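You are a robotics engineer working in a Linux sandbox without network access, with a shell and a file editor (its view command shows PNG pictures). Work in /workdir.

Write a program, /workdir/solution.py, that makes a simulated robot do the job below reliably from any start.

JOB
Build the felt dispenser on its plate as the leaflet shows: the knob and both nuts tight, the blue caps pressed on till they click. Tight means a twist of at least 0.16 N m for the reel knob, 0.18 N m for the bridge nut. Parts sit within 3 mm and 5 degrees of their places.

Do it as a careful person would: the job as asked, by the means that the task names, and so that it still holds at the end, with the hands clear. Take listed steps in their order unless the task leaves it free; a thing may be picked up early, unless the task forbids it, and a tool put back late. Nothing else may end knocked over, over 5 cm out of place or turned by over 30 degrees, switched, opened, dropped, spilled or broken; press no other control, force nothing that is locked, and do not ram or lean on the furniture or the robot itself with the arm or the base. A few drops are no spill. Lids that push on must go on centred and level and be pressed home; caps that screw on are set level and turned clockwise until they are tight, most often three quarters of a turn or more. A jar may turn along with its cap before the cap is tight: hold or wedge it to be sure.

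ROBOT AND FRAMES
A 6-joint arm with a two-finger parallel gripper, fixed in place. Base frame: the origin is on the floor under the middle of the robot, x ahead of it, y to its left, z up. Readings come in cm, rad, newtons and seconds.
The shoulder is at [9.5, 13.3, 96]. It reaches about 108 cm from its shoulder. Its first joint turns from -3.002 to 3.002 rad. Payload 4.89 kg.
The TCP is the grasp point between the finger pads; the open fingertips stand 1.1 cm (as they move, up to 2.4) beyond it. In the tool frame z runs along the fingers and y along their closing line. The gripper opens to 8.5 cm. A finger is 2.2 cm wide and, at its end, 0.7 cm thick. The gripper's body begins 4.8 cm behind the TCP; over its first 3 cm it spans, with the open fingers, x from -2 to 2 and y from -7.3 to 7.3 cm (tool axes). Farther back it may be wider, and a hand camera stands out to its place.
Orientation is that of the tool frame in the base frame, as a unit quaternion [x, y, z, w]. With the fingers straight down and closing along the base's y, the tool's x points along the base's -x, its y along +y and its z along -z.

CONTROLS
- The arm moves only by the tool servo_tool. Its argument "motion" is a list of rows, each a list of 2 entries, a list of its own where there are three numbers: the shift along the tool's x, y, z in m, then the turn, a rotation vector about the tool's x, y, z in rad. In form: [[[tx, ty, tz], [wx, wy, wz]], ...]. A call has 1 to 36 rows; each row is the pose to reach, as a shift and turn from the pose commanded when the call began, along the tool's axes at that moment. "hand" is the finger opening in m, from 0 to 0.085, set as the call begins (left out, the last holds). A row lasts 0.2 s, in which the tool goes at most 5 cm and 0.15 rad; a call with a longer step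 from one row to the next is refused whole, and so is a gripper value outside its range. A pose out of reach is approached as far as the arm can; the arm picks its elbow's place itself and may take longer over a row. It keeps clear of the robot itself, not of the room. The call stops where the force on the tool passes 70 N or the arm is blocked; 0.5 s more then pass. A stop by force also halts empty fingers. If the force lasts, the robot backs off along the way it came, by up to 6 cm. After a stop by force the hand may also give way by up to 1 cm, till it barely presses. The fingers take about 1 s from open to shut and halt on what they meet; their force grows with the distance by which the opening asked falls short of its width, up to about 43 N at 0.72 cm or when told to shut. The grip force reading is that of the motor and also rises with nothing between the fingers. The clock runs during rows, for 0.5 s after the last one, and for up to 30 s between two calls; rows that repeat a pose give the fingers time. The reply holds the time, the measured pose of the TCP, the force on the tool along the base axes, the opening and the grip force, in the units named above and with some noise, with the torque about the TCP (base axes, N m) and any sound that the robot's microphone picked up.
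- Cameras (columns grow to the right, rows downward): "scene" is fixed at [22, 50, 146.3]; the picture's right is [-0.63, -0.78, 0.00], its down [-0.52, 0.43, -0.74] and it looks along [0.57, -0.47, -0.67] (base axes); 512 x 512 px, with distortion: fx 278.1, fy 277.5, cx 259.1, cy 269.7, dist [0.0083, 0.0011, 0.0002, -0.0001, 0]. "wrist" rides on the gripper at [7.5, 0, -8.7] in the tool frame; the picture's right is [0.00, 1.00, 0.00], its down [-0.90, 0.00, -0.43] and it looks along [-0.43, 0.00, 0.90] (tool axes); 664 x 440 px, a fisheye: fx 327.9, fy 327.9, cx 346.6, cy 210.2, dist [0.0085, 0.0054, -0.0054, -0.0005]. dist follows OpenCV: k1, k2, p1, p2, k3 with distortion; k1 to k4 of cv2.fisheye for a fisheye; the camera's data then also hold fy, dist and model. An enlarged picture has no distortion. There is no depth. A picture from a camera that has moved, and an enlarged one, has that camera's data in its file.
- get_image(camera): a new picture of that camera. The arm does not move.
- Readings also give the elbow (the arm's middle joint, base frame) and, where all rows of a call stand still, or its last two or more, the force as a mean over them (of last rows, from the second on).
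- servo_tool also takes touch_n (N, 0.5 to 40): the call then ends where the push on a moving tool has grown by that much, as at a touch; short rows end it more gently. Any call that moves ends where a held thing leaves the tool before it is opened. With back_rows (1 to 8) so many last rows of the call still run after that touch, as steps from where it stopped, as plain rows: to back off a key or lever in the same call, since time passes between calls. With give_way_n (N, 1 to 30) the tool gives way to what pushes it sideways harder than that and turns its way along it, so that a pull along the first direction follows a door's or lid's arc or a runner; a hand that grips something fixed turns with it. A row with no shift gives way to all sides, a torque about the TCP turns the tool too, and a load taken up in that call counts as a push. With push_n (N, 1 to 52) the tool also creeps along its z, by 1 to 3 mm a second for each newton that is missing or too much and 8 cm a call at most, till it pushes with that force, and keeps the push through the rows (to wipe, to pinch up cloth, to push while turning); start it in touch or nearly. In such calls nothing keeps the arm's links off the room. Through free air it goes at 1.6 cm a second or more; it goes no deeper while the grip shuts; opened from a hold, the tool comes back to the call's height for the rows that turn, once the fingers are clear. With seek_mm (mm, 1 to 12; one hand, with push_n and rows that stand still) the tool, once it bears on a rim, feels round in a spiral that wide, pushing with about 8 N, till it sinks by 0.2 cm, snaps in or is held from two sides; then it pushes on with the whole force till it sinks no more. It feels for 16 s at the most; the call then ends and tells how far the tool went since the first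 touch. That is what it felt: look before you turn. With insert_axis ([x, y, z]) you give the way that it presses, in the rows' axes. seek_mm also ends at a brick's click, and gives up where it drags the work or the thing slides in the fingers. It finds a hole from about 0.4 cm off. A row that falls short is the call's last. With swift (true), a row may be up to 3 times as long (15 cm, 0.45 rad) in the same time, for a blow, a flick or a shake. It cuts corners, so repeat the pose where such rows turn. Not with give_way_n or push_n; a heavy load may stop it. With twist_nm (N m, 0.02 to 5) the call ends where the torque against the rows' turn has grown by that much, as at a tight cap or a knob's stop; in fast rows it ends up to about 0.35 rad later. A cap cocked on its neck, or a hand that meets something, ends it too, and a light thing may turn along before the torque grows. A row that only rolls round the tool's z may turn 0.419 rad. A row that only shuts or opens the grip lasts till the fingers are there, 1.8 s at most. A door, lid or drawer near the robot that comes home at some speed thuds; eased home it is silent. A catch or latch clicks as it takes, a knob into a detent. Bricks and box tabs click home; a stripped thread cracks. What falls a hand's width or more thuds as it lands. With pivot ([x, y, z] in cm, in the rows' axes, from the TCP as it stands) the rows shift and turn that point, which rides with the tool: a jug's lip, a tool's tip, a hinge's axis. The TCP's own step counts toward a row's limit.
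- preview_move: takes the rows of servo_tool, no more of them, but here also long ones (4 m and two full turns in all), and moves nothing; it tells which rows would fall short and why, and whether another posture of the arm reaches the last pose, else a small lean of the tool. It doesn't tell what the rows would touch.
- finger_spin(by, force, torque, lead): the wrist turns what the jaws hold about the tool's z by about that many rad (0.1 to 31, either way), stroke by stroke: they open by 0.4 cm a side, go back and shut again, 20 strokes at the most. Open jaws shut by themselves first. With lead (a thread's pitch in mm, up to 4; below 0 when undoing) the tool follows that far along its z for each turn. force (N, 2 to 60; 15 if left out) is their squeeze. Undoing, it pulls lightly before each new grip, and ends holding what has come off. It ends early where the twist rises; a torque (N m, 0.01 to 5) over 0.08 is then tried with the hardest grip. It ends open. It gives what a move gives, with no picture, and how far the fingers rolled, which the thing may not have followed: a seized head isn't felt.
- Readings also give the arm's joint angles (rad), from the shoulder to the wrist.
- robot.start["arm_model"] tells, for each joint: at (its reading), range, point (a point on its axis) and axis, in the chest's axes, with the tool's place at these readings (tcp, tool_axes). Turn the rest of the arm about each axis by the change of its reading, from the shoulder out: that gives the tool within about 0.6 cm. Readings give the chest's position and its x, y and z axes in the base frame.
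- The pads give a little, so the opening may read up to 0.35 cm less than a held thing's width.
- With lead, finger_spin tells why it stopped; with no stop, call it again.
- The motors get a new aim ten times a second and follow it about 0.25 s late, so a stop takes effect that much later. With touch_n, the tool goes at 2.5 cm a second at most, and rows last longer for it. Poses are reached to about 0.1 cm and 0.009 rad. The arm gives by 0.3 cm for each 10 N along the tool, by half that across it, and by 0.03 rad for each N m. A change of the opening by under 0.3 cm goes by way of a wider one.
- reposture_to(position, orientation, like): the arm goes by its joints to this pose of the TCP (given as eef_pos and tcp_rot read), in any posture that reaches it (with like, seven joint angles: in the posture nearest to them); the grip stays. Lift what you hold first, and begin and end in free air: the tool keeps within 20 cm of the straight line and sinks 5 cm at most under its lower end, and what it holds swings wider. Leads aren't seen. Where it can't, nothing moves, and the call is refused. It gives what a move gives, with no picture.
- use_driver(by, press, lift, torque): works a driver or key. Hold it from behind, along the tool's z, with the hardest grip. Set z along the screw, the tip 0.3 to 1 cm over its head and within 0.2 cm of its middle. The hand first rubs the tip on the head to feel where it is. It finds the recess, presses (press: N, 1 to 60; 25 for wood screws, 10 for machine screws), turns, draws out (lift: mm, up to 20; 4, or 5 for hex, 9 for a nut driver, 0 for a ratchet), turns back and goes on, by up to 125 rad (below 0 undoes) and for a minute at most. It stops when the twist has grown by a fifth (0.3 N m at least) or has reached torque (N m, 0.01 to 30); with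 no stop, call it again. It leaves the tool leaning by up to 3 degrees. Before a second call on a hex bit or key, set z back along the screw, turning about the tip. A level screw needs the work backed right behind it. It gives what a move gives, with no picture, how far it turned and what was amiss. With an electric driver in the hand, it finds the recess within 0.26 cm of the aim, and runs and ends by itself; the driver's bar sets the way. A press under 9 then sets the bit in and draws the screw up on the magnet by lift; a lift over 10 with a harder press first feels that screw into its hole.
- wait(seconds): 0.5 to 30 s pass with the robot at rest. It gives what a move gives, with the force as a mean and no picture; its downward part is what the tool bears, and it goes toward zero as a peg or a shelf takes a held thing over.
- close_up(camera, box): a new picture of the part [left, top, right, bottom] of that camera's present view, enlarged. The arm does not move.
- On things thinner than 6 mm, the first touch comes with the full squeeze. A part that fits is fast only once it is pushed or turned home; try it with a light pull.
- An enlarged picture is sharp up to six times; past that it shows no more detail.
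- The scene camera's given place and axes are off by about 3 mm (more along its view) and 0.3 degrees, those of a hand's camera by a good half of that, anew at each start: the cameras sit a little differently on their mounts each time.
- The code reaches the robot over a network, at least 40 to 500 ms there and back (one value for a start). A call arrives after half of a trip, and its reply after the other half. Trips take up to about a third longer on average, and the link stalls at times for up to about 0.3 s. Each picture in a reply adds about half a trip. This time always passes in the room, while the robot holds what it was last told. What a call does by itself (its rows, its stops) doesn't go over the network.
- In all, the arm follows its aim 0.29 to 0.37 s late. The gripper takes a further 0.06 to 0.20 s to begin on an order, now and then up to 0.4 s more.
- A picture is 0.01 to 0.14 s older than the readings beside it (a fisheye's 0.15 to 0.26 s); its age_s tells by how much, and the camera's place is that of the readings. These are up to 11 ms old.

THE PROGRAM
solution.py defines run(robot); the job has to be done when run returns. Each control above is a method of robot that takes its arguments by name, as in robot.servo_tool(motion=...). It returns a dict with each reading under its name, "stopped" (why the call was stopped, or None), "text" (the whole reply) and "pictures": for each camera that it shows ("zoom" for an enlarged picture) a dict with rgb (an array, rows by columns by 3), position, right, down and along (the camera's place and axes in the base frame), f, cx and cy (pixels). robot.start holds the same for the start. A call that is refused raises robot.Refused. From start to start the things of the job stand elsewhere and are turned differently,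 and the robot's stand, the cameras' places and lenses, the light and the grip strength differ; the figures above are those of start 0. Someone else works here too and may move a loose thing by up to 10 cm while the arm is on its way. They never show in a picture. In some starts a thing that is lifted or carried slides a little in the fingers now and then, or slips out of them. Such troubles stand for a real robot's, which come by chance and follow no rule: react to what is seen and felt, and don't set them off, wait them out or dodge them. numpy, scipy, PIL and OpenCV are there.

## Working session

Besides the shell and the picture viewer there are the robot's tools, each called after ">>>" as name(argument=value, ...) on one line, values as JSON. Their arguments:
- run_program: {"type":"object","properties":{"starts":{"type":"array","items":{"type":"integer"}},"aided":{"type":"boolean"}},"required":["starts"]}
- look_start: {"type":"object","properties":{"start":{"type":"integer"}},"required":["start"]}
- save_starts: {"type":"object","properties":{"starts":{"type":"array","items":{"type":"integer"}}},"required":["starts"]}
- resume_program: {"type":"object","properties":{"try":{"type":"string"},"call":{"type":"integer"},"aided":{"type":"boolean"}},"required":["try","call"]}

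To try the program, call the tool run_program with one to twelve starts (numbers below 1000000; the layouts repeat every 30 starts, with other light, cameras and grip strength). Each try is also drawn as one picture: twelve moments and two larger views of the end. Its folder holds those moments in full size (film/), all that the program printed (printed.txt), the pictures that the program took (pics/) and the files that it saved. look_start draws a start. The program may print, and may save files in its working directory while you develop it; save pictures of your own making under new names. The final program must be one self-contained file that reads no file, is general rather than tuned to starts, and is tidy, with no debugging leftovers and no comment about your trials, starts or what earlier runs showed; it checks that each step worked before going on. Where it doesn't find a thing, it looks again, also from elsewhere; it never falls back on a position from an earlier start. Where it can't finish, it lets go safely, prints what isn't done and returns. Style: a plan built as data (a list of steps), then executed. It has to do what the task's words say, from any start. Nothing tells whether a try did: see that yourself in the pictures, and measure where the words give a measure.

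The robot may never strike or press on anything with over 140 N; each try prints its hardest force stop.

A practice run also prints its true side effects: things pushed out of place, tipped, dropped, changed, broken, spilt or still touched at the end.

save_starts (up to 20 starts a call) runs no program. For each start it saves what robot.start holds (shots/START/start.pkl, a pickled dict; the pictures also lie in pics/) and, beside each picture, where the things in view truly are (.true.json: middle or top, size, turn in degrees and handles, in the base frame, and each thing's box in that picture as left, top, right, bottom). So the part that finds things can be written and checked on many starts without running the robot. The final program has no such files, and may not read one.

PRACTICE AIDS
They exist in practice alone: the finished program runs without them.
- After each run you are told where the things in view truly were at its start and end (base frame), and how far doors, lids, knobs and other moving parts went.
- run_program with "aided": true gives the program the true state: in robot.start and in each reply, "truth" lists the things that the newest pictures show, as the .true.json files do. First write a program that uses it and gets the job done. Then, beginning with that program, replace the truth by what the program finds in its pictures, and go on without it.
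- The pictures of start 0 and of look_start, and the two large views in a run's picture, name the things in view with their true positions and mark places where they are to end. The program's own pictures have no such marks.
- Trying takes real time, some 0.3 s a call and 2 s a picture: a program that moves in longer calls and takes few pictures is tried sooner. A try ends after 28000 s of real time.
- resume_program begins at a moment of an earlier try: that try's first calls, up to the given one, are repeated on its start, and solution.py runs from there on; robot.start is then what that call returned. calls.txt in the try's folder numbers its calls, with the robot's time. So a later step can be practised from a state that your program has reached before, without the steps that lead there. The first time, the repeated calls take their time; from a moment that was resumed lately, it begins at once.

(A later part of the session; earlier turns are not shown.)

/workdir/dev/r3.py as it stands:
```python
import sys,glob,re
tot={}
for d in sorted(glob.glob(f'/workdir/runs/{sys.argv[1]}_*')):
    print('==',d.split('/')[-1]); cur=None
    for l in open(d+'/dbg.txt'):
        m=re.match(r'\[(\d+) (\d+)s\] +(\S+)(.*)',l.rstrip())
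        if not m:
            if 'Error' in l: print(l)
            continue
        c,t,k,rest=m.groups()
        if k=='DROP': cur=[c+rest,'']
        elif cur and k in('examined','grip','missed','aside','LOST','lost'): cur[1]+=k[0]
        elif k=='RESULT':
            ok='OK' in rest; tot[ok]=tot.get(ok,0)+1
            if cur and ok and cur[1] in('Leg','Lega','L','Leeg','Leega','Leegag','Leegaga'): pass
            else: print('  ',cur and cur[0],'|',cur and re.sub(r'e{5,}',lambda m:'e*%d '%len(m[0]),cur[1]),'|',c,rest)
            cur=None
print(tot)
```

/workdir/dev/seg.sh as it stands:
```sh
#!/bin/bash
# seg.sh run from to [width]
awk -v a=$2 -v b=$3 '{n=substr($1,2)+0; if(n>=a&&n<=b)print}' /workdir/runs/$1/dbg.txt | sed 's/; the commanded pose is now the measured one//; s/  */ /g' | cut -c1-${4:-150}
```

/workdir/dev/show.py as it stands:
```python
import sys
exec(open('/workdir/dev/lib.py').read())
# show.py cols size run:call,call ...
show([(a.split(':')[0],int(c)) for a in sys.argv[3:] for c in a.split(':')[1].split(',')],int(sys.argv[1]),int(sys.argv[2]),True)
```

>>> run_program(starts=[1,3,4,6,7,9,10,12,14,16,20,28], aided=true)

```text
start 1: the program ran to its end; ended at 1628 s after 839 calls; force stops 0; side effects: none; picture: runs/023_start1/film.png
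truly, at the start (base frame, cm): ratchet wheel middle [26.8, -45.3, 75.0], turned -103.0 degrees; pawl middle [66.0, -47.3, 75.4], turned 55.0 degrees; reel flange middle [55.6, -37.9, 75.3], turned -174.0 degrees; reel flange middle [72.0, -32.0, 75.3], turned 28.0 degrees; felt reel middle [59.8, -17.0, 75.1], turned 154.0 degrees; guide roller middle [46.7, -61.0, 75.5], turned 161.0 degrees; spacer middle [53.0, -57.3, 76.5], turned -50.0 degrees; guide roller middle [6.1, -75.6, 75.5], turned 108.0 degrees; spacer middle [21.1, -70.7, 76.5], turned 136.0 degrees; knurled roller middle [40.9, -64.0, 75.5], turned 48.0 degrees; pinch roller middle [17.0, -84.0, 75.5], turned 13.0 degrees; bridge bar middle [34.5, -94.2, 74.6], turned 152.0 degrees; reel knob middle [75.4, -42.4, 75.5], turned -39.0 degrees; axle cap middle [-3.3, -76.2, 74.8], turned 92.0 degrees; bridge nut middle [29.4, -67.5, 75.0], turned -154.0 degrees; axle cap middle [23.0, -91.9, 74.8], turned 15.0 degrees
truly, at the end (base frame, cm): ratchet wheel middle [44.2, -46.4, 78.0], turned -89.0 degrees; pawl middle [38.6, -46.1, 78.4], turned 27.0 degrees; reel flange middle [44.2, -46.3, 82.8], turned 170.0 degrees; reel flange middle [44.2, -46.3, 80.3], turned 12.0 degrees; felt reel middle [44.2, -46.3, 80.4], turned 124.0 degrees; guide roller middle [28.4, -59.3, 80.4], turned 37.0 degrees; guide roller middle [42.1, -55.5, 80.4], turned 117.0 degrees; spacer middle [30.0, -51.8, 79.5], turned 42.0 degrees; knurled roller middle [35.5, -57.4, 80.4], turned 136.0 degrees; pinch roller middle [33.1, -55.1, 80.4], turned 51.0 degrees; bridge bar middle [34.2, -56.2, 82.6], turned -135.0 degrees; reel knob middle [75.4, -42.4, 75.5], turned -39.0 degrees; axle cap middle [42.1, -55.5,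 82.8], turned 148.0 degrees; bridge nut middle [19.1, -77.6, 75.0], turned 125.0 degrees; axle cap middle [28.4, -59.3, 82.8], turned 82.0 degrees; bridge nut middle [19.4, -61.2, 75.0], turned 119.0 degrees

start 3: the program ran to its end; ended at 987 s after 531 calls; force stops 0; side effects: none; picture: runs/023_start3/film.png
truly, at the start (base frame, cm): ratchet wheel middle [89.2, 22.0, 75.0], turned -4.0 degrees; pawl middle [50.1, -6.0, 75.4], turned -92.0 degrees; reel flange middle [68.6, 17.8, 75.3], turned -89.0 degrees; reel flange middle [56.3, 33.4, 75.3], turned -2.0 degrees; felt reel middle [79.0, -9.1, 75.1], turned -139.0 degrees; guide roller middle [67.8, -44.4, 75.5], turned -147.0 degrees; spacer middle [55.3, -32.8, 76.5], turned -78.0 degrees; guide roller middle [77.0, -31.7, 75.5], turned -73.0 degrees; spacer middle [51.1, -53.1, 76.5], turned 158.0 degrees; knurled roller middle [50.5, -16.3, 75.5], turned -116.0 degrees; pinch roller middle [58.1, -46.0, 75.5], turned -89.0 degrees; bridge bar middle [79.1, -44.9, 74.6], turned -148.0 degrees; reel knob middle [73.6, 8.9, 75.5], turned 4.0 degrees; axle cap middle [62.3, -29.1, 74.8], turned -173.0 degrees; bridge nut middle [60.7, -36.9, 75.0], turned 120.0 degrees; axle cap middle [61.1, -50.5, 74.8], turned -72.0 degrees
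truly, at the end (base frame, cm): ratchet wheel middle [64.0, -1.4, 78.0], turned -25.0 degrees; pawl middle [59.8, -5.3, 78.4], turned 72.0 degrees; reel flange middle [64.0, -1.5, 80.3], turned -106.0 degrees; reel flange middle [64.0, -1.5, 82.8], turned -37.0 degrees; felt reel middle [64.1, -1.4, 80.4], turned -118.0 degrees; guide roller middle [62.0, -21.8, 80.4], turned -37.0 degrees; spacer middle [70.2, -15.4, 79.5], turned -164.0 degrees; guide roller middle [74.6, -1.2, 75.5], turned 96.0 degrees; spacer middle [57.9, -15.5, 79.5], turned -163.0 degrees; knurled roller middle [18.3, 3.5, 6.1], turned 19.0 degrees; pinch roller middle [62.3, -15.5, 80.4], turned -99.0 degrees; bridge bar middle [64.0, -15.5, 82.6], turned -90.0 degrees; reel knob middle [68.8, 13.0, 75.5], turned 6.0 degrees; axle cap middle [62.0, -21.8, 82.8], turned -143.0 degrees; bridge nut middle [69.1, -33.0, 75.0], turned 155.0 degrees; axle cap middle [61.1, -50.5, 74.8], turned -72.0 degrees

start 4: the program ran to its end; ended at 1411 s after 755 calls; force stops 0; side effects: none; picture: runs/023_start4/film.png
truly, at the start (base frame, cm): ratchet wheel middle [76.0, 38.0, 75.0], turned 112.0 degrees; pawl middle [49.4, 34.3, 75.4], turned 60.0 degrees; reel flange middle [67.7, 26.1, 75.3], turned 2.0 degrees; reel flange middle [63.2, 42.0, 75.3], turned -94.0 degrees; felt reel middle [49.9, 24.6, 75.1], turned 140.0 degrees; guide roller middle [76.1, -7.9, 75.5], turned 110.0 degrees; spacer middle [63.9, -24.5, 76.5], turned -65.0 degrees; guide roller middle [53.7, -14.0, 75.5], turned 95.0 degrees; spacer middle [60.5, -15.5, 76.5], turned -161.0 degrees; knurled roller middle [66.5, -18.2, 75.5], turned 44.0 degrees; pinch roller middle [48.2, -16.5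, 75.5], turned -58.0 degrees; bridge bar middle [80.5, -15.7, 74.6], turned 90.0 degrees; reel knob middle [69.3, 2.8, 75.5], turned 152.0 degrees; axle cap middle [77.8, -33.2, 74.8], turned -49.0 degrees; bridge nut middle [63.0, -31.1, 75.0], turned -128.0 degrees; axle cap middle [68.3, -32.2, 74.8], turned -9.0 degrees
truly, at the end (base frame, cm): pawl middle [54.9, 9.7, 78.4], turned 72.0 degrees; reel flange middle [59.0, 13.5, 80.3], turned -23.0 degrees; reel flange middle [59.0, 13.5, 82.8], turned -133.0 degrees; felt reel middle [59.0, 13.6, 80.4], turned 69.0 degrees; guide roller middle [73.3, -8.8, 75.5], turned -114.0 degrees; spacer middle [65.2, -0.5, 79.5], turned 52.0 degrees; guide roller middle [64.0, 5.5, 80.4], turned -42.0 degrees; spacer middle [52.8, -0.4, 79.5], turned -70.0 degrees; knurled roller middle [60.7, -0.5, 80.4], turned 59.0 degrees; pinch roller middle [57.3, -0.5, 80.4], turned -38.0 degrees; bridge bar middle [71.8, -11.9, 75.2], turned -89.0 degrees; reel knob middle [74.1, 31.5, 75.5], turned 141.0 degrees; axle cap middle [64.0, 5.5, 82.8], turned -29.0 degrees; bridge nut middle [64.1, -26.4, 75.0], turned 31.0 degrees; axle cap middle [62.5, -16.2, 74.8], turned 62.0 degrees; bridge nut middle [49.2, -28.1, 75.0], turned -97.0 degrees

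start 6: the program ran to its end; ended at 1644 s after 841 calls; force stops 0; side effects: ff spacer0 on the floor; picture: runs/023_start6/film.png
truly, at the start (base frame, cm): ratchet wheel middle [85.8, 18.3, 75.0], turned 83.0 degrees; pawl middle [78.4, 21.6, 75.4], turned 123.0 degrees; reel flange middle [81.7, 36.0, 75.3], turned -56.0 degrees; reel flange middle [59.0, 37.2, 75.3], turned -59.0 degrees; felt reel middle [82.3, 0.7, 75.1], turned -65.0 degrees; guide roller middle [60.5, -49.2, 75.5], turned 26.0 degrees; spacer middle [54.8, -4.6, 76.5], turned -178.0 degrees; guide roller middle [74.9, -40.0, 75.5], turned -126.0 degrees; spacer middle [75.0, -26.1, 76.5], turned 77.0 degrees; knurled roller middle [87.8, -33.9, 75.5], turned 136.0 degrees; pinch roller middle [86.4, -23.3, 75.5], turned 62.0 degrees; bridge bar middle [68.6, -19.2, 74.6], turned -97.0 degrees; reel knob middle [85.1, 26.1, 75.5], turned -111.0 degrees; axle cap middle [57.3, -17.8, 74.8], turned 109.0 degrees; bridge nut middle [65.5, -33.5, 75.0], turned 10.0 degrees; axle cap middle [68.7, -41.4, 74.8], turned 16.0 degrees
truly, at the end (base frame, cm): ratchet wheel middle [69.0, 8.5, 78.0], turned 97.0 degrees; pawl middle [64.8, 4.8, 78.4], turned 73.0 degrees; reel flange middle [69.0, 8.5, 82.8], turned -89.0 degrees; reel flange middle [69.0, 8.5, 80.3], turned -112.0 degrees; felt reel middle [68.9, 8.4, 80.4], turned -65.0 degrees; guide roller middle [74.0, 0.5, 80.4], turned 151.0 degrees; spacer middle [42.3, -12.6, 0.9], turned 162.0 degrees; guide roller middle [67.0, -11.8, 80.4], turned -95.0 degrees; spacer middle [75.2, -5.5, 79.5], turned -155.0 degrees; knurled roller middle [70.6, -5.5, 80.4], turned -55.0 degrees; pinch roller middle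 [67.3, -5.5, 80.4], turned 82.0 degrees; bridge bar middle [68.1, 29.7, 74.6], turned -66.0 degrees; reel knob middle [81.9, 25.3, 75.5], turned -103.0 degrees; axle cap middle [67.0, -11.8, 82.8], turned 51.0 degrees; bridge nut middle [65.5, -33.5, 75.0], turned 10.0 degrees; axle cap middle [74.0, 0.5, 82.8], turned 39.0 degrees

start 7: the program ran to its end; ended at 1091 s after 503 calls; force stops 0; side effects: ff guide1 on the floor; picture: runs/023_start7/film.png
truly, at the start (base frame, cm): ratchet wheel middle [56.8, 27.6, 75.0], turned -12.0 degrees; pawl middle [62.3, 43.6, 75.4], turned 144.0 degrees; reel flange middle [74.6, 25.6, 75.3], turned -110.0 degrees; reel flange middle [69.7, 53.8, 75.3], turned 86.0 degrees; felt reel middle [83.5, 44.1, 75.1], turned 82.0 degrees; guide roller middle [56.8, -17.5, 75.5], turned -85.0 degrees; spacer middle [79.8, 4.1, 76.5], turned 148.0 degrees; guide roller middle [51.9, 6.1, 75.5], turned -90.0 degrees; spacer middle [77.7, -30.7, 76.5], turned 112.0 degrees; knurled roller middle [50.3, -32.7, 75.5], turned 161.0 degrees; pinch roller middle [66.2, -32.5, 75.5], turned -111.0 degrees; bridge bar middle [64.5, -20.8, 74.6], turned 11.0 degrees; reel knob middle [80.1, 9.5, 75.5], turned -25.0 degrees; axle cap middle [78.8, -14.5, 74.8], turned 153.0 degrees; bridge nut middle [72.1, -16.2, 75.0], turned 10.0 degrees; axle cap middle [74.6, -12.1, 74.8], turned -179.0 degrees
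truly, at the end (base frame, cm): pawl middle [59.9, 9.7, 78.4], turned 73.0 degrees; reel flange middle [64.0, 13.5, 82.8], turned -135.0 degrees; reel flange middle [64.0, 13.5, 80.3], turned 41.0 degrees; guide roller middle [69.0, 5.5, 80.4], turned 100.0 degrees; spacer middle [70.2, -0.5, 79.5], turned 138.0 degrees; guide roller middle [46.7, -47.4, 1.5], turned -140.0 degrees; spacer middle [57.8, -0.5, 79.5], turned -172.0 degrees; knurled roller middle [65.6, -0.5, 80.4], turned -169.0 degrees; pinch roller middle [62.3, -0.5, 80.4], turned -91.0 degrees; bridge bar middle [64.1, -0.5, 82.6], turned 90.0 degrees; axle cap middle [69.0, 5.5, 82.8], turned 158.0 degrees; bridge nut middle [66.0, -16.2, 75.0], turned 35.0 degrees; axle cap middle [74.6, -12.1, 74.8], turned -179.0 degrees; bridge nut middle [63.2, -44.3, 75.0], turned 5.0 degrees; leaflet middle [99.5, 0.1, 87.3], turned -79.0 degrees

start 9: the program ran to its end; ended at 1598 s after 786 calls; force stops 0; side effects: ff feed on the floor; picture: runs/023_start9/film.png
truly, at the start (base frame, cm): ratchet wheel middle [57.6, -30.8, 75.0], turned 51.0 degrees; pawl middle [83.0, -20.6, 75.4], turned 141.0 degrees; reel flange middle [68.2, -35.8, 75.3], turned -109.0 degrees; reel flange middle [89.2, -30.0, 75.3], turned 49.0 degrees; felt reel middle [93.1, -47.0, 75.1], turned 55.0 degrees; guide roller middle [29.0, -82.7, 75.5], turned 33.0 degrees; spacer middle [20.7, -71.8, 76.5], turned -151.0 degrees; guide roller middle [61.8, -63.5, 75.5], turned 140.0 degrees; spacer middle [31.5, -60.1, 76.5], turned -25.0 degrees; knurled roller middle [39.5, -45.5, 75.5], turned -131.0 degrees; pinch roller middle [38.1, -77.3, 75.5], turned 165.0 degrees; bridge bar middle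 [43.8, -83.0, 74.6], turned -44.0 degrees; reel knob middle [64.9, -55.6, 75.5], turned 99.0 degrees; axle cap middle [31.1, -72.9, 74.8], turned -43.0 degrees; bridge nut middle [27.6, -57.3, 75.0], turned 25.0 degrees; axle cap middle [36.4, -65.1, 74.8], turned -135.0 degrees
truly, at the end (base frame, cm): ratchet wheel middle [58.3, -46.3, 78.0], turned 32.0 degrees; pawl middle [52.7, -46.1, 78.4], turned 27.0 degrees; reel flange middle [58.3, -46.3, 82.8], turned -124.0 degrees; reel flange middle [58.3, -46.3, 80.3], turned 24.0 degrees; felt reel middle [58.3, -46.3, 80.4], turned 57.0 degrees; guide roller middle [56.2, -55.5, 80.4], turned -149.0 degrees; spacer middle [44.1, -51.9, 79.5], turned -8.0 degrees; guide roller middle [42.5, -59.3, 80.4], turned -57.0 degrees; spacer middle [52.8, -60.7, 79.5], turned -10.0 degrees; knurled roller middle [16.8, -20.1, 1.5], turned -139.0 degrees; pinch roller middle [47.3, -55.0, 80.4], turned -140.0 degrees; bridge bar middle [48.4, -56.3, 82.6], turned -135.0 degrees; reel knob middle [75.7, -38.2, 75.5], turned 94.0 degrees; axle cap middle [42.6, -59.3, 82.8], turned 54.0 degrees; bridge nut middle [24.1, -71.3, 75.0], turned -20.0 degrees; axle cap middle [56.2, -55.5, 82.8], turned 10.0 degrees

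start 10: the program ran to its end; ended at 2256 s after 991 calls; force stops 0; side effects: ff pawl on the floor; picture: runs/023_start10/film.png
truly, at the start (base frame, cm): ratchet wheel middle [0.6, 80.9, 75.0], turned 23.0 degrees; pawl middle [15.0, 66.4, 75.4], turned -43.0 degrees; reel flange middle [29.5, 74.4, 75.3], turned -47.0 degrees; reel flange middle [15.8, 77.4, 75.3], turned 49.0 degrees; felt reel middle [33.6, 92.6, 75.1], turned -18.0 degrees; guide roller middle [70.0, 38.8, 75.5], turned -123.0 degrees; spacer middle [74.5, 33.7, 76.5], turned -101.0 degrees; guide roller middle [40.6, 35.5, 75.5], turned -90.0 degrees; spacer middle [61.0, 43.6, 76.5], turned -145.0 degrees; knurled roller middle [52.2, 59.9, 75.5], turned -109.0 degrees; pinch roller middle [55.5, 39.1, 75.5], turned -92.0 degrees; bridge bar middle [76.8, 47.0, 74.6], turned -82.0 degrees; reel knob middle [27.5, 86.7, 75.5], turned -59.0 degrees; axle cap middle [54.3, 32.4, 74.8], turned -28.0 degrees; bridge nut middle [55.3, 26.5, 75.0], turned -152.0 degrees; axle cap middle [67.3, 23.2, 74.8], turned -7.0 degrees
truly, at the end (base frame, cm): ratchet wheel middle [35.7, 61.9, 78.0], turned -21.0 degrees; pawl middle [-31.0, 57.2, 1.4], turned 123.0 degrees; reel flange middle [35.7, 61.9, 82.8], turned -74.0 degrees; reel flange middle [35.7, 61.9, 80.3], turned 13.0 degrees; felt reel middle [35.6, 61.8, 80.4], turned -45.0 degrees; guide roller middle [48.6, 46.1, 80.4], turned -108.0 degrees; guide roller middle [44.9, 59.8, 80.4], turned 97.0 degrees; spacer middle [41.2, 47.6, 79.5], turned 104.0 degrees; knurled roller middle [46.8, 53.2, 80.4], turned -49.0 degrees; pinch roller middle [44.5, 50.8, 80.4], turned -104.0 degrees; bridge bar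 middle [45.7, 52.0, 82.6], turned -45.0 degrees; reel knob middle [27.8, 74.3, 75.5], turned 71.0 degrees; axle cap middle [44.9, 59.8, 82.8], turned 80.0 degrees; bridge nut middle [61.2, 28.1, 75.0], turned -147.0 degrees; axle cap middle [48.6, 46.1, 82.8], turned 58.0 degrees; bridge nut middle [64.8, 65.5, 75.6], turned 54.0 degrees

start 12: the program ran to its end; ended at 1915 s after 923 calls; force stops 0; side effects: none; picture: runs/023_start12/film.png
truly, at the start (base frame, cm): ratchet wheel middle [42.3, 32.2, 75.0], turned -128.0 degrees; pawl middle [52.3, 45.9, 75.4], turned 67.0 degrees; reel flange middle [43.5, 20.0, 75.3], turned 28.0 degrees; reel flange middle [66.3, 37.3, 75.3], turned 10.0 degrees; felt reel middle [61.4, 23.9, 75.1], turned -30.0 degrees; guide roller middle [49.4, -25.6, 75.5], turned -32.0 degrees; spacer middle [42.2, -6.8, 76.5], turned 142.0 degrees; guide roller middle [41.5, -21.5, 75.5], turned -42.0 degrees; spacer middle [46.7, -17.3, 76.5], turned -79.0 degrees; knurled roller middle [60.6, -31.1, 75.5], turned 119.0 degrees; pinch roller middle [58.2, -42.0, 75.5], turned 171.0 degrees; bridge bar middle [64.7, -20.4, 74.6], turned -85.0 degrees; reel knob middle [79.9, 27.4, 75.5], turned 176.0 degrees; axle cap middle [41.5, -32.1, 74.8], turned -30.0 degrees; bridge nut middle [67.6, 3.9, 75.0], turned -144.0 degrees; axle cap middle [42.4, -28.2, 74.8], turned -168.0 degrees
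truly, at the end (base frame, cm): pawl middle [49.9, 4.8, 78.4], turned 72.0 degrees; reel flange middle [54.0, 8.5, 80.3], turned 8.0 degrees; reel flange middle [54.0, 8.5, 82.8], turned -13.0 degrees; guide roller middle [52.0, -11.8, 80.4], turned -34.0 degrees; spacer middle [47.9, -5.5, 79.5], turned 151.0 degrees; guide roller middle [59.0, 0.5, 80.4], turned -53.0 degrees; spacer middle [60.2, -5.5, 79.5], turned -20.0 degrees; knurled roller middle [55.6, -5.5, 80.4], turned 144.0 degrees; pinch roller middle [52.4, -5.5, 80.4], turned -55.0 degrees; bridge bar middle [54.0, -5.4, 82.6], turned -90.0 degrees; reel knob middle [69.4, 41.7, 75.5], turned 31.0 degrees; axle cap middle [59.0, 0.5, 82.8], turned 15.0 degrees; bridge nut middle [69.6, -24.3, 75.0], turned 111.0 degrees; axle cap middle [54.4, -5.4, 84.0], turned 100.0 degrees; bridge nut middle [45.8, -46.4, 75.0], turned -144.0 degrees

start 14: the program ran to its end; ended at 1144 s after 545 calls; force stops 0; side effects: ff spacer1 on the floor; picture: runs/023_start14/film.png
truly, at the start (base frame, cm): ratchet wheel middle [42.2, 50.7, 75.0], turned 71.0 degrees; pawl middle [53.5, 53.3, 75.4], turned -26.0 degrees; reel flange middle [51.9, 29.7, 75.3], turned 139.0 degrees; reel flange middle [66.2, 51.6, 75.3], turned -117.0 degrees; felt reel middle [67.8, 2.6, 75.1], turned 174.0 degrees; guide roller middle [59.5, -16.3, 75.5], turned -168.0 degrees; spacer middle [40.7, -24.3, 76.5], turned 81.0 degrees; guide roller middle [50.2, -25.7, 75.5], turned 136.0 degrees; spacer middle [41.5, 5.9, 76.5], turned 171.0 degrees; knurled roller middle [49.6, -15.8, 75.5], turned 141.0 degrees; pinch roller middle [68.9, -12.8, 75.5], turned 90.0 degrees; bridge bar middle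 [74.0, -17.8, 74.6], turned 4.0 degrees; reel knob middle [69.8, 25.6, 75.5], turned 10.0 degrees; axle cap middle [63.4, -29.6, 74.8], turned 81.0 degrees; bridge nut middle [40.8, -3.1, 75.0], turned -164.0 degrees; axle cap middle [57.7, -22.2, 74.8], turned 16.0 degrees
truly, at the end (base frame, cm): ratchet wheel middle [54.0, 13.5, 78.0], turned 1.0 degrees; pawl middle [49.9, 9.7, 78.4], turned 72.0 degrees; reel flange middle [54.0, 13.5, 80.3], turned 114.0 degrees; reel flange middle [54.0, 13.5, 82.8], turned -148.0 degrees; felt reel middle [53.9, 13.5, 80.4], turned 173.0 degrees; guide roller middle [52.0, -6.8, 80.4], turned -153.0 degrees; spacer middle [60.2, -0.5, 79.5], turned 110.0 degrees; guide roller middle [59.0, 5.5, 80.4], turned 171.0 degrees; knurled roller middle [55.7, -0.5, 80.4], turned -128.0 degrees; pinch roller middle [52.4, -0.5, 80.4], turned 100.0 degrees; bridge bar middle [74.4, -17.1, 74.6], turned 77.0 degrees; reel knob middle [68.9, 24.6, 75.5], turned 79.0 degrees; axle cap middle [52.0, -6.8, 82.8], turned 111.0 degrees; bridge nut middle [46.4, -16.2, 75.0], turned -109.0 degrees; axle cap middle [59.0, 5.5, 82.8], turned 148.0 degrees; bridge nut middle [46.5, -7.9, 78.3], turned -84.0 degrees

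start 16: the program ran to its end; ended at 924 s after 528 calls; force stops 0; side effects: ff guide0 on the floor; picture: runs/023_start16/film.png
truly, at the start (base frame, cm): ratchet wheel middle [79.2, 26.5, 75.0], turned 88.0 degrees; pawl middle [54.7, 17.7, 75.4], turned -140.0 degrees; reel flange middle [67.7, 24.2, 75.3], turned -57.0 degrees; reel flange middle [77.7, 42.9, 75.3], turned -84.0 degrees; felt reel middle [90.0, 38.2, 75.1], turned 98.0 degrees; guide roller middle [64.4, -36.1, 75.5], turned -6.0 degrees; spacer middle [81.1, 7.7, 76.5], turned -56.0 degrees; guide roller middle [80.8, -4.6, 75.5], turned -83.0 degrees; spacer middle [80.4, -21.5, 76.5], turned -23.0 degrees; knurled roller middle [58.6, 1.1, 75.5], turned 132.0 degrees; pinch roller middle [81.4, -49.4, 75.5], turned -159.0 degrees; bridge bar middle [87.4, -32.6, 74.6], turned 107.0 degrees; reel knob middle [57.2, 33.0, 75.5], turned 15.0 degrees; axle cap middle [72.5, -45.6, 74.8], turned -18.0 degrees; bridge nut middle [75.2, -37.7, 75.0], turned 34.0 degrees; axle cap middle [56.5, -40.4, 74.8], turned 124.0 degrees
truly, at the end (base frame, cm): ratchet wheel middle [69.0, 8.5, 78.0], turned 68.0 degrees; pawl middle [64.9, 4.7, 78.4], turned 73.0 degrees; reel flange middle [69.0, 8.5, 82.8], turned -71.0 degrees; reel flange middle [69.0, 8.6, 80.3], turned -116.0 degrees; felt reel middle [69.0, 8.6, 80.4], turned 76.0 degrees; spacer middle [75.2, -5.4, 79.5], turned -38.0 degrees; guide roller middle [67.0, -11.7, 80.4], turned -48.0 degrees; spacer middle [62.8, -5.4, 79.5], turned -7.0 degrees; knurled roller middle [70.6, -5.4, 80.4], turned 79.0 degrees; pinch roller middle [67.4, -5.5, 80.4], turned -128.0 degrees; bridge bar middle [69.0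, -5.4, 82.6], turned 90.0 degrees; reel knob middle [57.2, 33.0, 75.5], turned 15.0 degrees; axle cap middle [67.0, -11.8, 82.8], turned 16.0 degrees; bridge nut middle [77.1, -31.5, 75.0], turned -59.0 degrees; axle cap middle [71.4, -6.0, 84.0], turned 166.0 degrees; bridge nut middle [56.4, -47.1, 75.0], turned 20.0 degrees

start 20: the program ran to its end; ended at 1878 s after 964 calls; force stops 0; side effects: none; picture: runs/023_start20/film.png
truly, at the start (base frame, cm): ratchet wheel middle [73.7, 17.5, 75.0], turned -93.0 degrees; pawl middle [49.6, 34.1, 75.4], turned 107.0 degrees; reel flange middle [63.3, 24.2, 75.3], turned 98.0 degrees; reel flange middle [61.3, 38.7, 75.3], turned 70.0 degrees; felt reel middle [73.1, 41.9, 75.1], turned -102.0 degrees; guide roller middle [53.8, -19.3, 75.5], turned -16.0 degrees; spacer middle [42.8, -23.9, 76.5], turned 47.0 degrees; guide roller middle [62.9, -17.6, 75.5], turned -153.0 degrees; spacer middle [56.5, -37.5, 76.5], turned -100.0 degrees; knurled roller middle [72.2, 0.5, 75.5], turned 133.0 degrees; pinch roller middle [48.7, -40.1, 75.5], turned 103.0 degrees; bridge bar middle [80.5, -21.9, 74.6], turned -66.0 degrees; reel knob middle [53.9, 23.7, 75.5], turned -149.0 degrees; axle cap middle [66.2, -42.2, 74.8], turned 162.0 degrees; bridge nut middle [63.8, -36.5, 75.0], turned -72.0 degrees; axle cap middle [71.6, -41.4, 74.8], turned 120.0 degrees
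truly, at the end (base frame, cm): pawl middle [54.8, 4.7, 78.4], turned 72.0 degrees; reel flange middle [59.0, 8.5, 82.8], turned 76.0 degrees; reel flange middle [59.0, 8.5, 80.3], turned 32.0 degrees; felt reel middle [58.9, 8.5, 80.4], turned -133.0 degrees; guide roller middle [57.0, -11.8, 80.9], turned 79.0 degrees; spacer middle [52.8, -5.5, 79.5], turned 81.0 degrees; guide roller middle [64.0, 0.5, 80.4], turned -134.0 degrees; spacer middle [65.2, -5.5, 79.5], turned -69.0 degrees; knurled roller middle [60.6, -5.5, 80.4], turned -33.0 degrees; pinch roller middle [57.3, -5.5, 80.4], turned -94.0 degrees; bridge bar middle [62.5, -11.3, 78.2], turned -101.0 degrees; reel knob middle [53.9, 23.7, 75.5], turned -149.0 degrees; axle cap middle [62.2, -22.9, 74.8], turned -97.0 degrees; bridge nut middle [61.9, -30.8, 75.0], turned 60.0 degrees; axle cap middle [64.0, 0.5, 82.8], turned 150.0 degrees; bridge nut middle [49.0, -31.5, 75.0], turned 19.0 degrees

start 28: the program ran to its end; ended at 1538 s after 714 calls; force stops 0; side effects: none; picture: runs/023_start28/film.png
truly, at the start (base frame, cm): ratchet wheel middle [52.5, 32.3, 75.0], turned -96.0 degrees; pawl middle [69.8, 38.5, 75.4], turned -101.0 degrees; reel flange middle [62.1, 28.6, 75.3], turned -94.0 degrees; reel flange middle [77.6, 53.2, 75.3], turned -161.0 degrees; felt reel middle [61.2, 51.3, 75.1], turned -56.0 degrees; guide roller middle [51.8, -36.7, 75.5], turned 140.0 degrees; spacer middle [86.5, -22.6, 76.5], turned -157.0 degrees; guide roller middle [61.2, -27.3, 75.5], turned 64.0 degrees; spacer middle [49.7, -0.7, 76.5], turned 67.0 degrees; knurled roller middle [72.3, -16.4, 75.5], turned 37.0 degrees; pinch roller middle [80.9, -34.3, 75.5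], turned -99.0 degrees; bridge bar middle [62.3, -46.4, 74.6], turned 64.0 degrees; reel knob middle [80.6, 3.3, 75.5], turned 42.0 degrees; bridge nut middle [60.2, -20.6, 75.0], turned -69.0 degrees; axle cap middle [71.3, -24.8, 74.8], turned -170.0 degrees; bridge nut middle [54.7, -28.3, 75.0], turned 152.0 degrees
truly, at the end (base frame, cm): ratchet wheel middle [64.0, 13.5, 78.0], turned -117.0 degrees; pawl middle [59.8, 9.7, 78.4], turned 72.0 degrees; reel flange middle [64.0, 13.5, 82.8], turned -117.0 degrees; reel flange middle [64.0, 13.5, 80.3], turned 172.0 degrees; felt reel middle [64.0, 13.4, 80.4], turned -97.0 degrees; guide roller middle [62.0, -6.7, 80.4], turned -163.0 degrees; spacer middle [70.2, -0.5, 79.5], turned -137.0 degrees; guide roller middle [69.0, 5.6, 80.4], turned 167.0 degrees; spacer middle [57.8, -0.4, 79.5], turned 76.0 degrees; knurled roller middle [65.7, -0.5, 80.4], turned -34.0 degrees; pinch roller middle [62.3, -0.4, 80.4], turned -67.0 degrees; bridge bar middle [64.0, -0.4, 82.6], turned 90.0 degrees; reel knob middle [80.6, 3.3, 75.5], turned 42.0 degrees; axle cap middle [62.0, -6.8, 82.8], turned 25.0 degrees; bridge nut middle [60.2, -20.6, 75.0], turned -69.0 degrees; axle cap middle [69.0, 5.5, 82.8], turned -101.0 degrees
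```

```bash
cd /workdir && python3 dev/r3.py 023 | cut -c1-220; grep -h " ends" runs/023_*/dbg.txt | awk '{print $4,$5}' | tr '\n' ';' | cut -c1-2500
```

```text
== 023_start1
   177 knurled roller [23.2 24.1 -1.5] tilt 90 | LeegaegagegaegagLeg | 281  OK
   294 spacer [-3.2 14.6 -2.1] tilt 90 | Leegaegagegaegegag | 384  OK
   397 spacer unlisted | Leegaegag | 450  OK
   552 bridge nut [18.8  2.1 -1.7] tilt 90 | LeegaegagaLeegaga | 641  bridge nut OK (not installed)
   691 guide roller [ 6.7 14.8 -1.5] tilt 90 | Leegaegegag | 751  OK
== 023_start10
   47 ratchet wheel [-21.7  -1.6  -1.7] tilt 4 | Legag | 86  OK
   99 pawl [-52.4 -50.5 -75.5] tilt 0 |  | 99  pawl floor
   193 reel knob [-21.8   7.3  -1.5] tilt 180 | Leegaegaga | 242  reel knob OK (not installed)
   254 pinch roller [8.  3.8 1.6] tilt 90 | Leeggaegagegaegag | 337  OK
   440 spacer [20.8  6.4 -2. ] tilt 90 | Leegegaegag | 500  OK
   554 bridge nut [ 9.5 23.1 -1.3] tilt 131 | Le*14 gga | 646  bridge nut OK (not installed)
   695 guide roller [ 2.3 -0.6  1.6] tilt 90 | LeegaegegaLeegegag | 783  OK
   838 axle cap [15.2 -2.7 -2. ] tilt 90 | Leegeggaegag | 901  OK
   913 axle cap [35.2 -4.3 -2. ] tilt 90 | Leegaegegaegag | 991  OK
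== 023_start12
   123 reel knob [-46.   16.1  -1.4] tilt 90 | Le*5 gaga | 188  reel knob OK (not installed)
   200 pinch roller [24.2  0.  -1.5] tilt 90 | Leegaegegag | 259  OK
   364 bridge nut [ 3.4 15.6 -2. ] tilt 180 | Leegaegaga | 413  bridge nut OK (not installed)
   427 guide roller [4.6 3.3 7.7] tilt 0 | Le*19 g | 572  OK
   722 axle cap [ 32.2 -12.4  -2.2] tilt 0 | Lg | 793  OK
   808 axle cap [5.4 0.5 7. ] tilt 180 | Lele | 922  axle cap no axle cap was found
== 023_start14
   170 reel knob [-9.9 12.4 -1.5] tilt 180 | Leegaegaga | 222  reel knob OK (not installed)
   299 spacer [ 46.3  21.1 -76. ] tilt 90 |  | 299  spacer floor
   383 bridge nut unlisted | Leegmga | 417  bridge nut OK (not installed)
   459 axle cap [26.4  2.4 -2. ] tilt 90 | Leegagegaegag | 531  OK
== 023_start16
   349 bridge nut [38.8  7.1 -1.9] tilt 180 | Leegaegaga | 399  bridge nut OK (not installed)
   412 guide roller [ 70.7  13.4 -75.4] tilt 90 |  | 412  guide roller floor
   445 axle cap [6.  2.4 7.1] tilt 0 | Lga | 512  axle cap OK (not installed)
== 023_start20
   222 pinch roller [29.9 -3.8 -1.4] tilt 90 | Leegegag | 269  OK
   281 knurled roller [ 5.5 20.6 -1.4] tilt 90 | Leeggaegagegmegaegag | 379  OK
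   408 spacer [12.2 -9.8  1.4] tilt 0 | Le*13 g | 495  OK
   508 bridge bar [11.3  3.4  1.3] tilt 90 | Leeelee | 634  bridge bar no bridge bar was found
   648 bridge nut [17.6 -9.7 -1.9] tilt 180 | Leegaegaga | 699  bridge nut OK (not installed)
   765 guide roller [16.4 -3.9 -1.4] tilt 0 | Leg | 880  guide roller the guide roller could not be put in its place
   910 axle cap [15.9 -0.6 -2.1] tilt 180 | Legegaegaga | 964  axle cap OK (not installed)
== 023_start28
   43 ratchet wheel [-27.  -11.2  -2. ] tilt 0 | LegLeggag | 111  OK
   124 pawl [-18.7   4.4  -2.3] tilt 90 | Leegaegag | 182  OK
   278 knurled roller [12.   3.4  1.5] tilt 90 | Leegaegegag | 340  OK
   453 bridge nut [9.7 3.6 1.3] tilt 90 | Leegaegaga | 504  bridge nut OK (not installed)
   518 bridge nut [ 15.5 -51.7 -71.1] tilt 92 |  | 518  bridge nut floor
== 023_start3
   143 felt reel [-2.1 13.1 -0. ] tilt 90 | Leegaegag | 200  OK
   301 knurled roller [-13.6 -45.7 -70.8] tilt 90 |  | 301  knurled roller floor
   448 guide roller [-8.8 10.6 -1.4] tilt 90 | Leegg | 464  guide roller the guide roller could not be picked up
== 023_start4
   163 reel knob [-16.4  14.3  -1.5] tilt 180 | Leegaegaga | 212  reel knob OK (not installed)
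   329 bridge bar [17.  12.9 -1.7] tilt 90 | Leeeleeegeleegeleee | 533  bridge bar no bridge bar was found
   548 bridge nut [31.7  0.1 -1.9] tilt 180 | Leegaegaga | 599  bridge nut OK (not installed)
   611 guide roller [2.3 1.7 1.6] tilt 90 | Leegaegag | 663  OK
   676 guide roller [13.9 14.4 -1.4] tilt 90 | Leegg | 692  guide roller the guide roller could not be picked up
== 023_start6
   44 ratchet wheel [-13.3   8.1   1.1] tilt 0 | Leegmeleg | 88  OK
   154 reel flange [-31.9  -8.2  -1.6] tilt 0 | LegLeg | 199  OK
   267 reel knob [-18.1  16.3  -1.5] tilt 180 | Leegaegaga | 320  reel knob OK (not installed)
   373 knurled roller [31.8 16.8 -1.4] tilt 90 | Leegegaegag | 432  OK
   445 spacer [16.3  8.6 -0.5] tilt 136 | Leeeggagegaegag | 519  OK
   538 spacer [ 12.7 -26.6 -76. ] tilt 90 |  | 538  spacer floor
   624 bridge nut [29.5  4.9 -1.9] tilt 180 | Leegaegaga | 677  bridge nut OK (not installed)
== 023_start7
   58 pawl [  1.5 -13.3  -2.3] tilt 90 | Leegaegag | 112  OK
   178 reel knob [ 1.6 22.2 -1.6] tilt 66 | Leegaegaga | 231  reel knob OK (not installed)
   296 spacer [10.9 -7.4  0.9] tilt 90 | Leegegag | 343  OK
   487 guide roller [ 52.3 -17.3 -75.5] tilt 90 |  | 487  guide roller floor
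== 023_start9
   163 felt reel [-20.8   7.4  -1.9] tilt 0 | Legegaegegag | 226  OK
   254 reel knob [-20.   22.3  -1.6] tilt 180 | Leegaegaga | 304  reel knob OK (not installed)
   317 pinch roller [35.1  0.2 -1.5] tilt 90 | Leegegag | 365  OK
   378 knurled roller [  2.5 -47.8 -75.5] tilt 90 |  | 378  knurled roller floor
   406 spacer [20.9 -7.5 -2.1] tilt 90 | Leegagegaegag | 477  OK
   583 guide roller [28.2 -8.  -1.5] tilt 90 | Leeeegaegegag | 665  OK
   677 guide roller [-7.2 23.4 -1.5] tilt 90 | Leegaegag | 730  OK
{True: 113, False: 14}
0.94 0.44;0.51 1.0;1.0 0.44;0.97 0.4;0.63 0.68;0.65 0.52;0.66 0.36;0.67 0.42;0.81 0.27;0.82 0.26;0.79 0.79;0.84 0.37;0.8 0.25;0.87 0.14;0.85 0.16;0.87 0.17;0.85 0.14;0.63 0.85;0.78 0.35;1.0 0.48;0.7 0.37;0.73 0.44;0.66 0.41;0.67 0.73;0.64 0.39;0.78 0.44;0.81 0.84;0.89 0.31;0.81 0.83;0.9 0.4;0.89 0.33;0.8 0.25;0.28 0.62;0.96 0.25;0.96 0.1;0.92 0.11;0.3 0.81;0.94 0.16;0.65 0.75;0.94 0.4;0.75 0.24;0.61 0.63;0.77 0.26;0.91 0.13;0.94 0.44;0.26 0.66;0.81 0.15;0.84 0.11;0.97 0.47;0.67 0.32;0.82 0.43;0.65 0.41;0.88 0.13;0.86 0.14;0.49 0.57;0.81 0.38;0.51 0.97;1.0 0.55;0.99 0.44;0.7 0.37;0.74 0.38;0.79 0.26;0.71 0.35;0.86 0.35;0.17 0.73;0.92 0.18;0.85 0.38;0.62 0.96;0.94 0.56;0.95 0.44;0.71 0.31;0.81 0.21;0.73 0.28;0.76 0.25;0.93 0.18;0.84 0.09;0.86 0.08;0.92 0.11;0.68 0.48;0.83 0.42;0.77 0.35;0.75 0.45;0.66 0.42;0.86 0.47;0.85 0.44;0.68 0.49;0.89 0.46;0.65 0.28;0.84 0.29;0.78 0.23;0.8 0.3;0.84 0.11;0.77 0.46;0.57 0.55;0.89 0.39;0.97 0.43;0.62 0.75;0.6 0.35;0.76 0.41;0.51 0.3;0.66 0.26;0.76 0.25;0.77 0.25;0.91 0.15;0.9 0.1;0.94 0.14;0.68 0.33;0.76 0.42;0.75 0.25;0.85 0.36;0.64 0.49;0.51 0.79;0.57 0.6;0.59 0.3;0.81 0.38;0.63 0.59;0.75 0.39;0.51 0.86;0.73 0.25;0.73 0.24;0.78 0.27;0.84 0.27;
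```

```bash
cd /workdir && dev/seg.sh 023_start3 440 470 | cut -c1-200; echo; dev/seg.sh 023_start4 670 700 | cut -c1-200; echo; dev/seg.sh 023_start12 715 795 | cut -c1-200; cat dev/k8.py | head -40
```

```text
[440 806s] near [0.01 0.04] 0.9
[442 810s] closed 2.99 31.5 [ 0. -0.02 1.74] [ 0.3 -0.2 0.2]
[448 819s] DROP guide roller [-8.8 10.6 -1.4] tilt 90
[448 819s] LOST at [ 1.7 6.1 15.2] 0.0 
[450 822s] check [-0. 0.03 -0.3 ] 0.0 0.2
[452 825s] check [-0. 0.03 -0.3 ] 0.0 0.2
[454 830s] check [-0. 0.03 -0.3 ] 0.0 0.2
[460 846s] examined guide roller [-8.4 10.5 -1.5] 0.68 -> [-8.8 10.6 -1.4] tilt 1.56 0.72
[464 863s] examined guide roller [-8.8 10.6 -1.4] 2.0 -> [-8.9 10.6 -1.4] tilt 1.56 0.73
[464 863s] grip guide roller [-8.9 10.6] -9.0 None TILT 1.6
[464 863s] grip guide roller [-8.9 10.6] -9.9 None TILT 1.6
[464 863s] RESULT guide roller the guide roller could not be picked up
[465 863s] truth [34.4 3.8 -1.4] 0
[465 863s] truth [-8.8 10.6 -1.4] 90
[465 863s] --- step 9
[467 870s] grip guide roller [34.4 3.8] 0.6 [3. 5.67 0. 0. 0. 1.2 0. ] 
[469 872s] near [0.01 0.03] 0.92
[469 872s] ends 0.86 0.47

[670 1249s] closed 3.0 25.1 [-0.1 0.07 1.9 ] [ 0.2 -0.2 0.8]
[676 1257s] DROP guide roller [13.9 14.4 -1.4] tilt 90
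[676 1257s] LOST at [11.5 4.6 12.1] 0.0 
[678 1258s] check [0.01 0.01 0.95] 0.0 0.12
[680 1262s] check [-0.06 -0.02 3.03] -0.0 0.14
[682 1267s] check [-0.06 -0.02 3.03] -0.0 0.14
[688 1280s] examined guide roller [13.8 14.1 -1.4] 0.74 -> [13.8 14.3 -1.4] tilt 1.56 0.75
[692 1290s] examined guide roller [13.8 14.3 -1.4] 2.0 -> [13.8 14.3 -1.4] tilt 1.56 0.75
[692 1290s] grip guide roller [13.8 14.3] -9.0 None TILT 1.6
[692 1290s] grip guide roller [13.8 14.3] -9.9 None TILT 1.6
[692 1290s] RESULT guide roller the guide roller could not be picked up
[693 1290s] truth [13.9 14.4 -1.4] 90
[693 1290s] truth [-0.4 5.1 3.5] 0
[693 1290s] --- step 10
[695 1296s] grip axle cap [38.2 18.8] 0.6 [1.8 5.85 0. 0. 0. 1.2 0. ] 
[697 1298s] near [ 0.01 -0. ] 0.92
[700 1304s] closed 1.79 24.8 [-0.02 -0. 2.08] [ 0.4 -0.3 -0.7]

[716 1530s] closed 1.83 37.1 [0.04 0.05 2.03] [-0.4 -0.9 0.1]
[722 1540s] DROP axle cap [ 32.2 -12.4 -2.2] tilt 0
[722 1540s] LOST at [-0.1 4.1 13. ] 0.01 
[724 1542s] check [0. 0. 0.] 0.0 0.0
[726 1545s] check [0. 0. 0.] 0.0 0.0
[728 1551s] check [-0.11 0.05 1.29] 0.0 0.19
[780 1646s] grip axle cap [ 32.1 -12.5] 0.6 [1.8 5.59 0. 0. 0. 1.2 0. ] 
[782 1649s] near [ 0.03 -0.01] 0.96
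[782 1649s] ends 0.91 0.13
[785 1656s] closed 1.78 37.1 [-0.02 -0.05 2.04] [ 0.4 0. -1.5]
[787 1661s] held [0. 0. 0.] [-0.2 0.1 -0. ] 0.96 1.78
[788 1663s] hover 0.05 [-0.03 0.01 0.12]
[789 1665s] down [-0. 0.06 0.07] [ 1.4 -1.7 1.2] True
[790 1667s] press [-0.8 -4.1 19.8] | heard: snap
[790 1667s] done True
[793 1671s] check [-0.01 0.04 -0.06] 0.0 0.97
[793 1671s] RESULT OK
[793 1671s] --- step 13
[793 1671s] lost axle cap
exec(open('/workdir/dev/lib.py').read())
import time
for run,call,kind,at,turn in (('022_start2',590,CAP,[9.7,1.1,0],None),('022_start21',800,CAP,[9.5,.5,0],None),('022_start12',790,CAP,[-3.2,.7,0],1),('022_start6',1130,CAP,[19.7,-2.8,-3],0),('021_start58',200,SPACER,[12.6,12.3,-3],-1)):
    b=snap(run,call); c=b.cell; b.turnovers=Counter(); c.fixed=np.vstack([skin(plate_solids(c.plate)),c.leaflet])
    if turn is None: t=Sighting(kind,Pose(c.plate(at)),1)
    else:
        V=[View(pic(run,k),b.arm.mount) for k in {1:(792,794),0:(1140,1142),-1:(177,179)}[turn]]
        t=fit_fallen(V,Sighting(kind,Pose(c.plate(at)),0),[c.plate(at)[2]],c.known_solids([]),c.plate)
    step=[s for s in PLAN if s.kind is kind][0]; t0=time.time()
    b.plan_grip(step,t,[]) or b.plan_grip(step,t,[],.45); print('  ',round(time.time()-t0,1),np.round(c.bench.ends))
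```

```bash
cd /workdir && cat dev/lib.py | head -70; python3 dev/show.py 2 420 023_start3:462,464 023_start4:690,692
```

```text
import glob,numpy as np,cv2,pickle
from scipy.spatial.transform import Rotation
from scipy import ndimage
from collections import namedtuple
for _f in sorted(glob.glob('/workdir/src/*.py')): exec(compile(open(_f).read(),_f,'exec'))
def overlay(view,pts,col=(255,0,255),img=None,s=1):
    im=(cv2.resize(view.rgb,None,fx=s,fy=s,interpolation=cv2.INTER_CUBIC) if img is None else img)
    for u,v in view.project(pts):
        if abs(u)<3000 and abs(v)<3000: cv2.circle(im,(int(((u+.5)*s-.5)*16),int(((v+.5)*s-.5)*16)),12,col,-1,cv2.LINE_AA,4)
    return im
def save(ims,cols,name='/workdir/pics/a.png',flip=False):
    h=max(i.shape[0] for i in ims); w=max(i.shape[1] for i in ims); rows=-(-len(ims)//cols)
    W=np.zeros((rows*h,cols*w,3),np.uint8)
    for k,i in enumerate(ims):
        if flip: i=i[::-1,::-1]
        W[k//cols*h:k//cols*h+i.shape[0],k%cols*w:k%cols*w+i.shape[1]]=i
    cv2.imwrite(name,W[...,::-1])
import json,os
def rundir(r): return r if os.path.isdir(str(r)) else glob.glob(f'/workdir/runs/*{r}')[-1]
def piclist(run):
    d=rundir(run)
    calls=[int(l.split()[0]) for l in open(d+'/calls.txt') if 'close_up' in l or 'get_image' in l]
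    fs=sorted((f for f in glob.glob(d+'/pics/*.png') if not os.path.basename(f).startswith('000')),key=lambda f:int(os.path.basename(f).split('_')[0]))
    return dict(zip(calls[-len(fs):],fs))
def loadpic(f):
    p=json.load(open(f[:-3]+'json')); p['rgb']=cv2.imread(f)[...,::-1].copy(); return p
def pic(run,call):
    P=piclist(run); return loadpic(P[max(k for k in P if k<=call)])
def snap(run,call=None):
    """Cell and arm stand-ins of a run, at the last snapshot before a call."""
    g=globals()
    if '_back' not in g:
        s=open('/workdir/dev/dbg.py').read(); exec(s[s.index('def _back'):s.index('def SNAP')],g)
    S=pickle.load(open(rundir(run)+'/snap.pkl','rb'))
    k=max(c for c in S if call is None or c<=call)
    arm=object.__new__(Arm); arm.__dict__.update(_back(S[k][1]))
    cell=object.__new__(Cell); cell.__dict__.update(_back(S[k][0])); cell.arm=arm
    b=object.__new__(Builder); b.arm=arm; b.cell=cell; b.held=None
    return b
def DBG(*a): print(*a)
def KEEP(*a): pass
def show(items,cols=3,size=600,flip=False):
    save([cv2.resize(pic(r,c)['rgb'],(size,size),interpolation=cv2.INTER_AREA) for r,c in items],cols,flip=flip)
```

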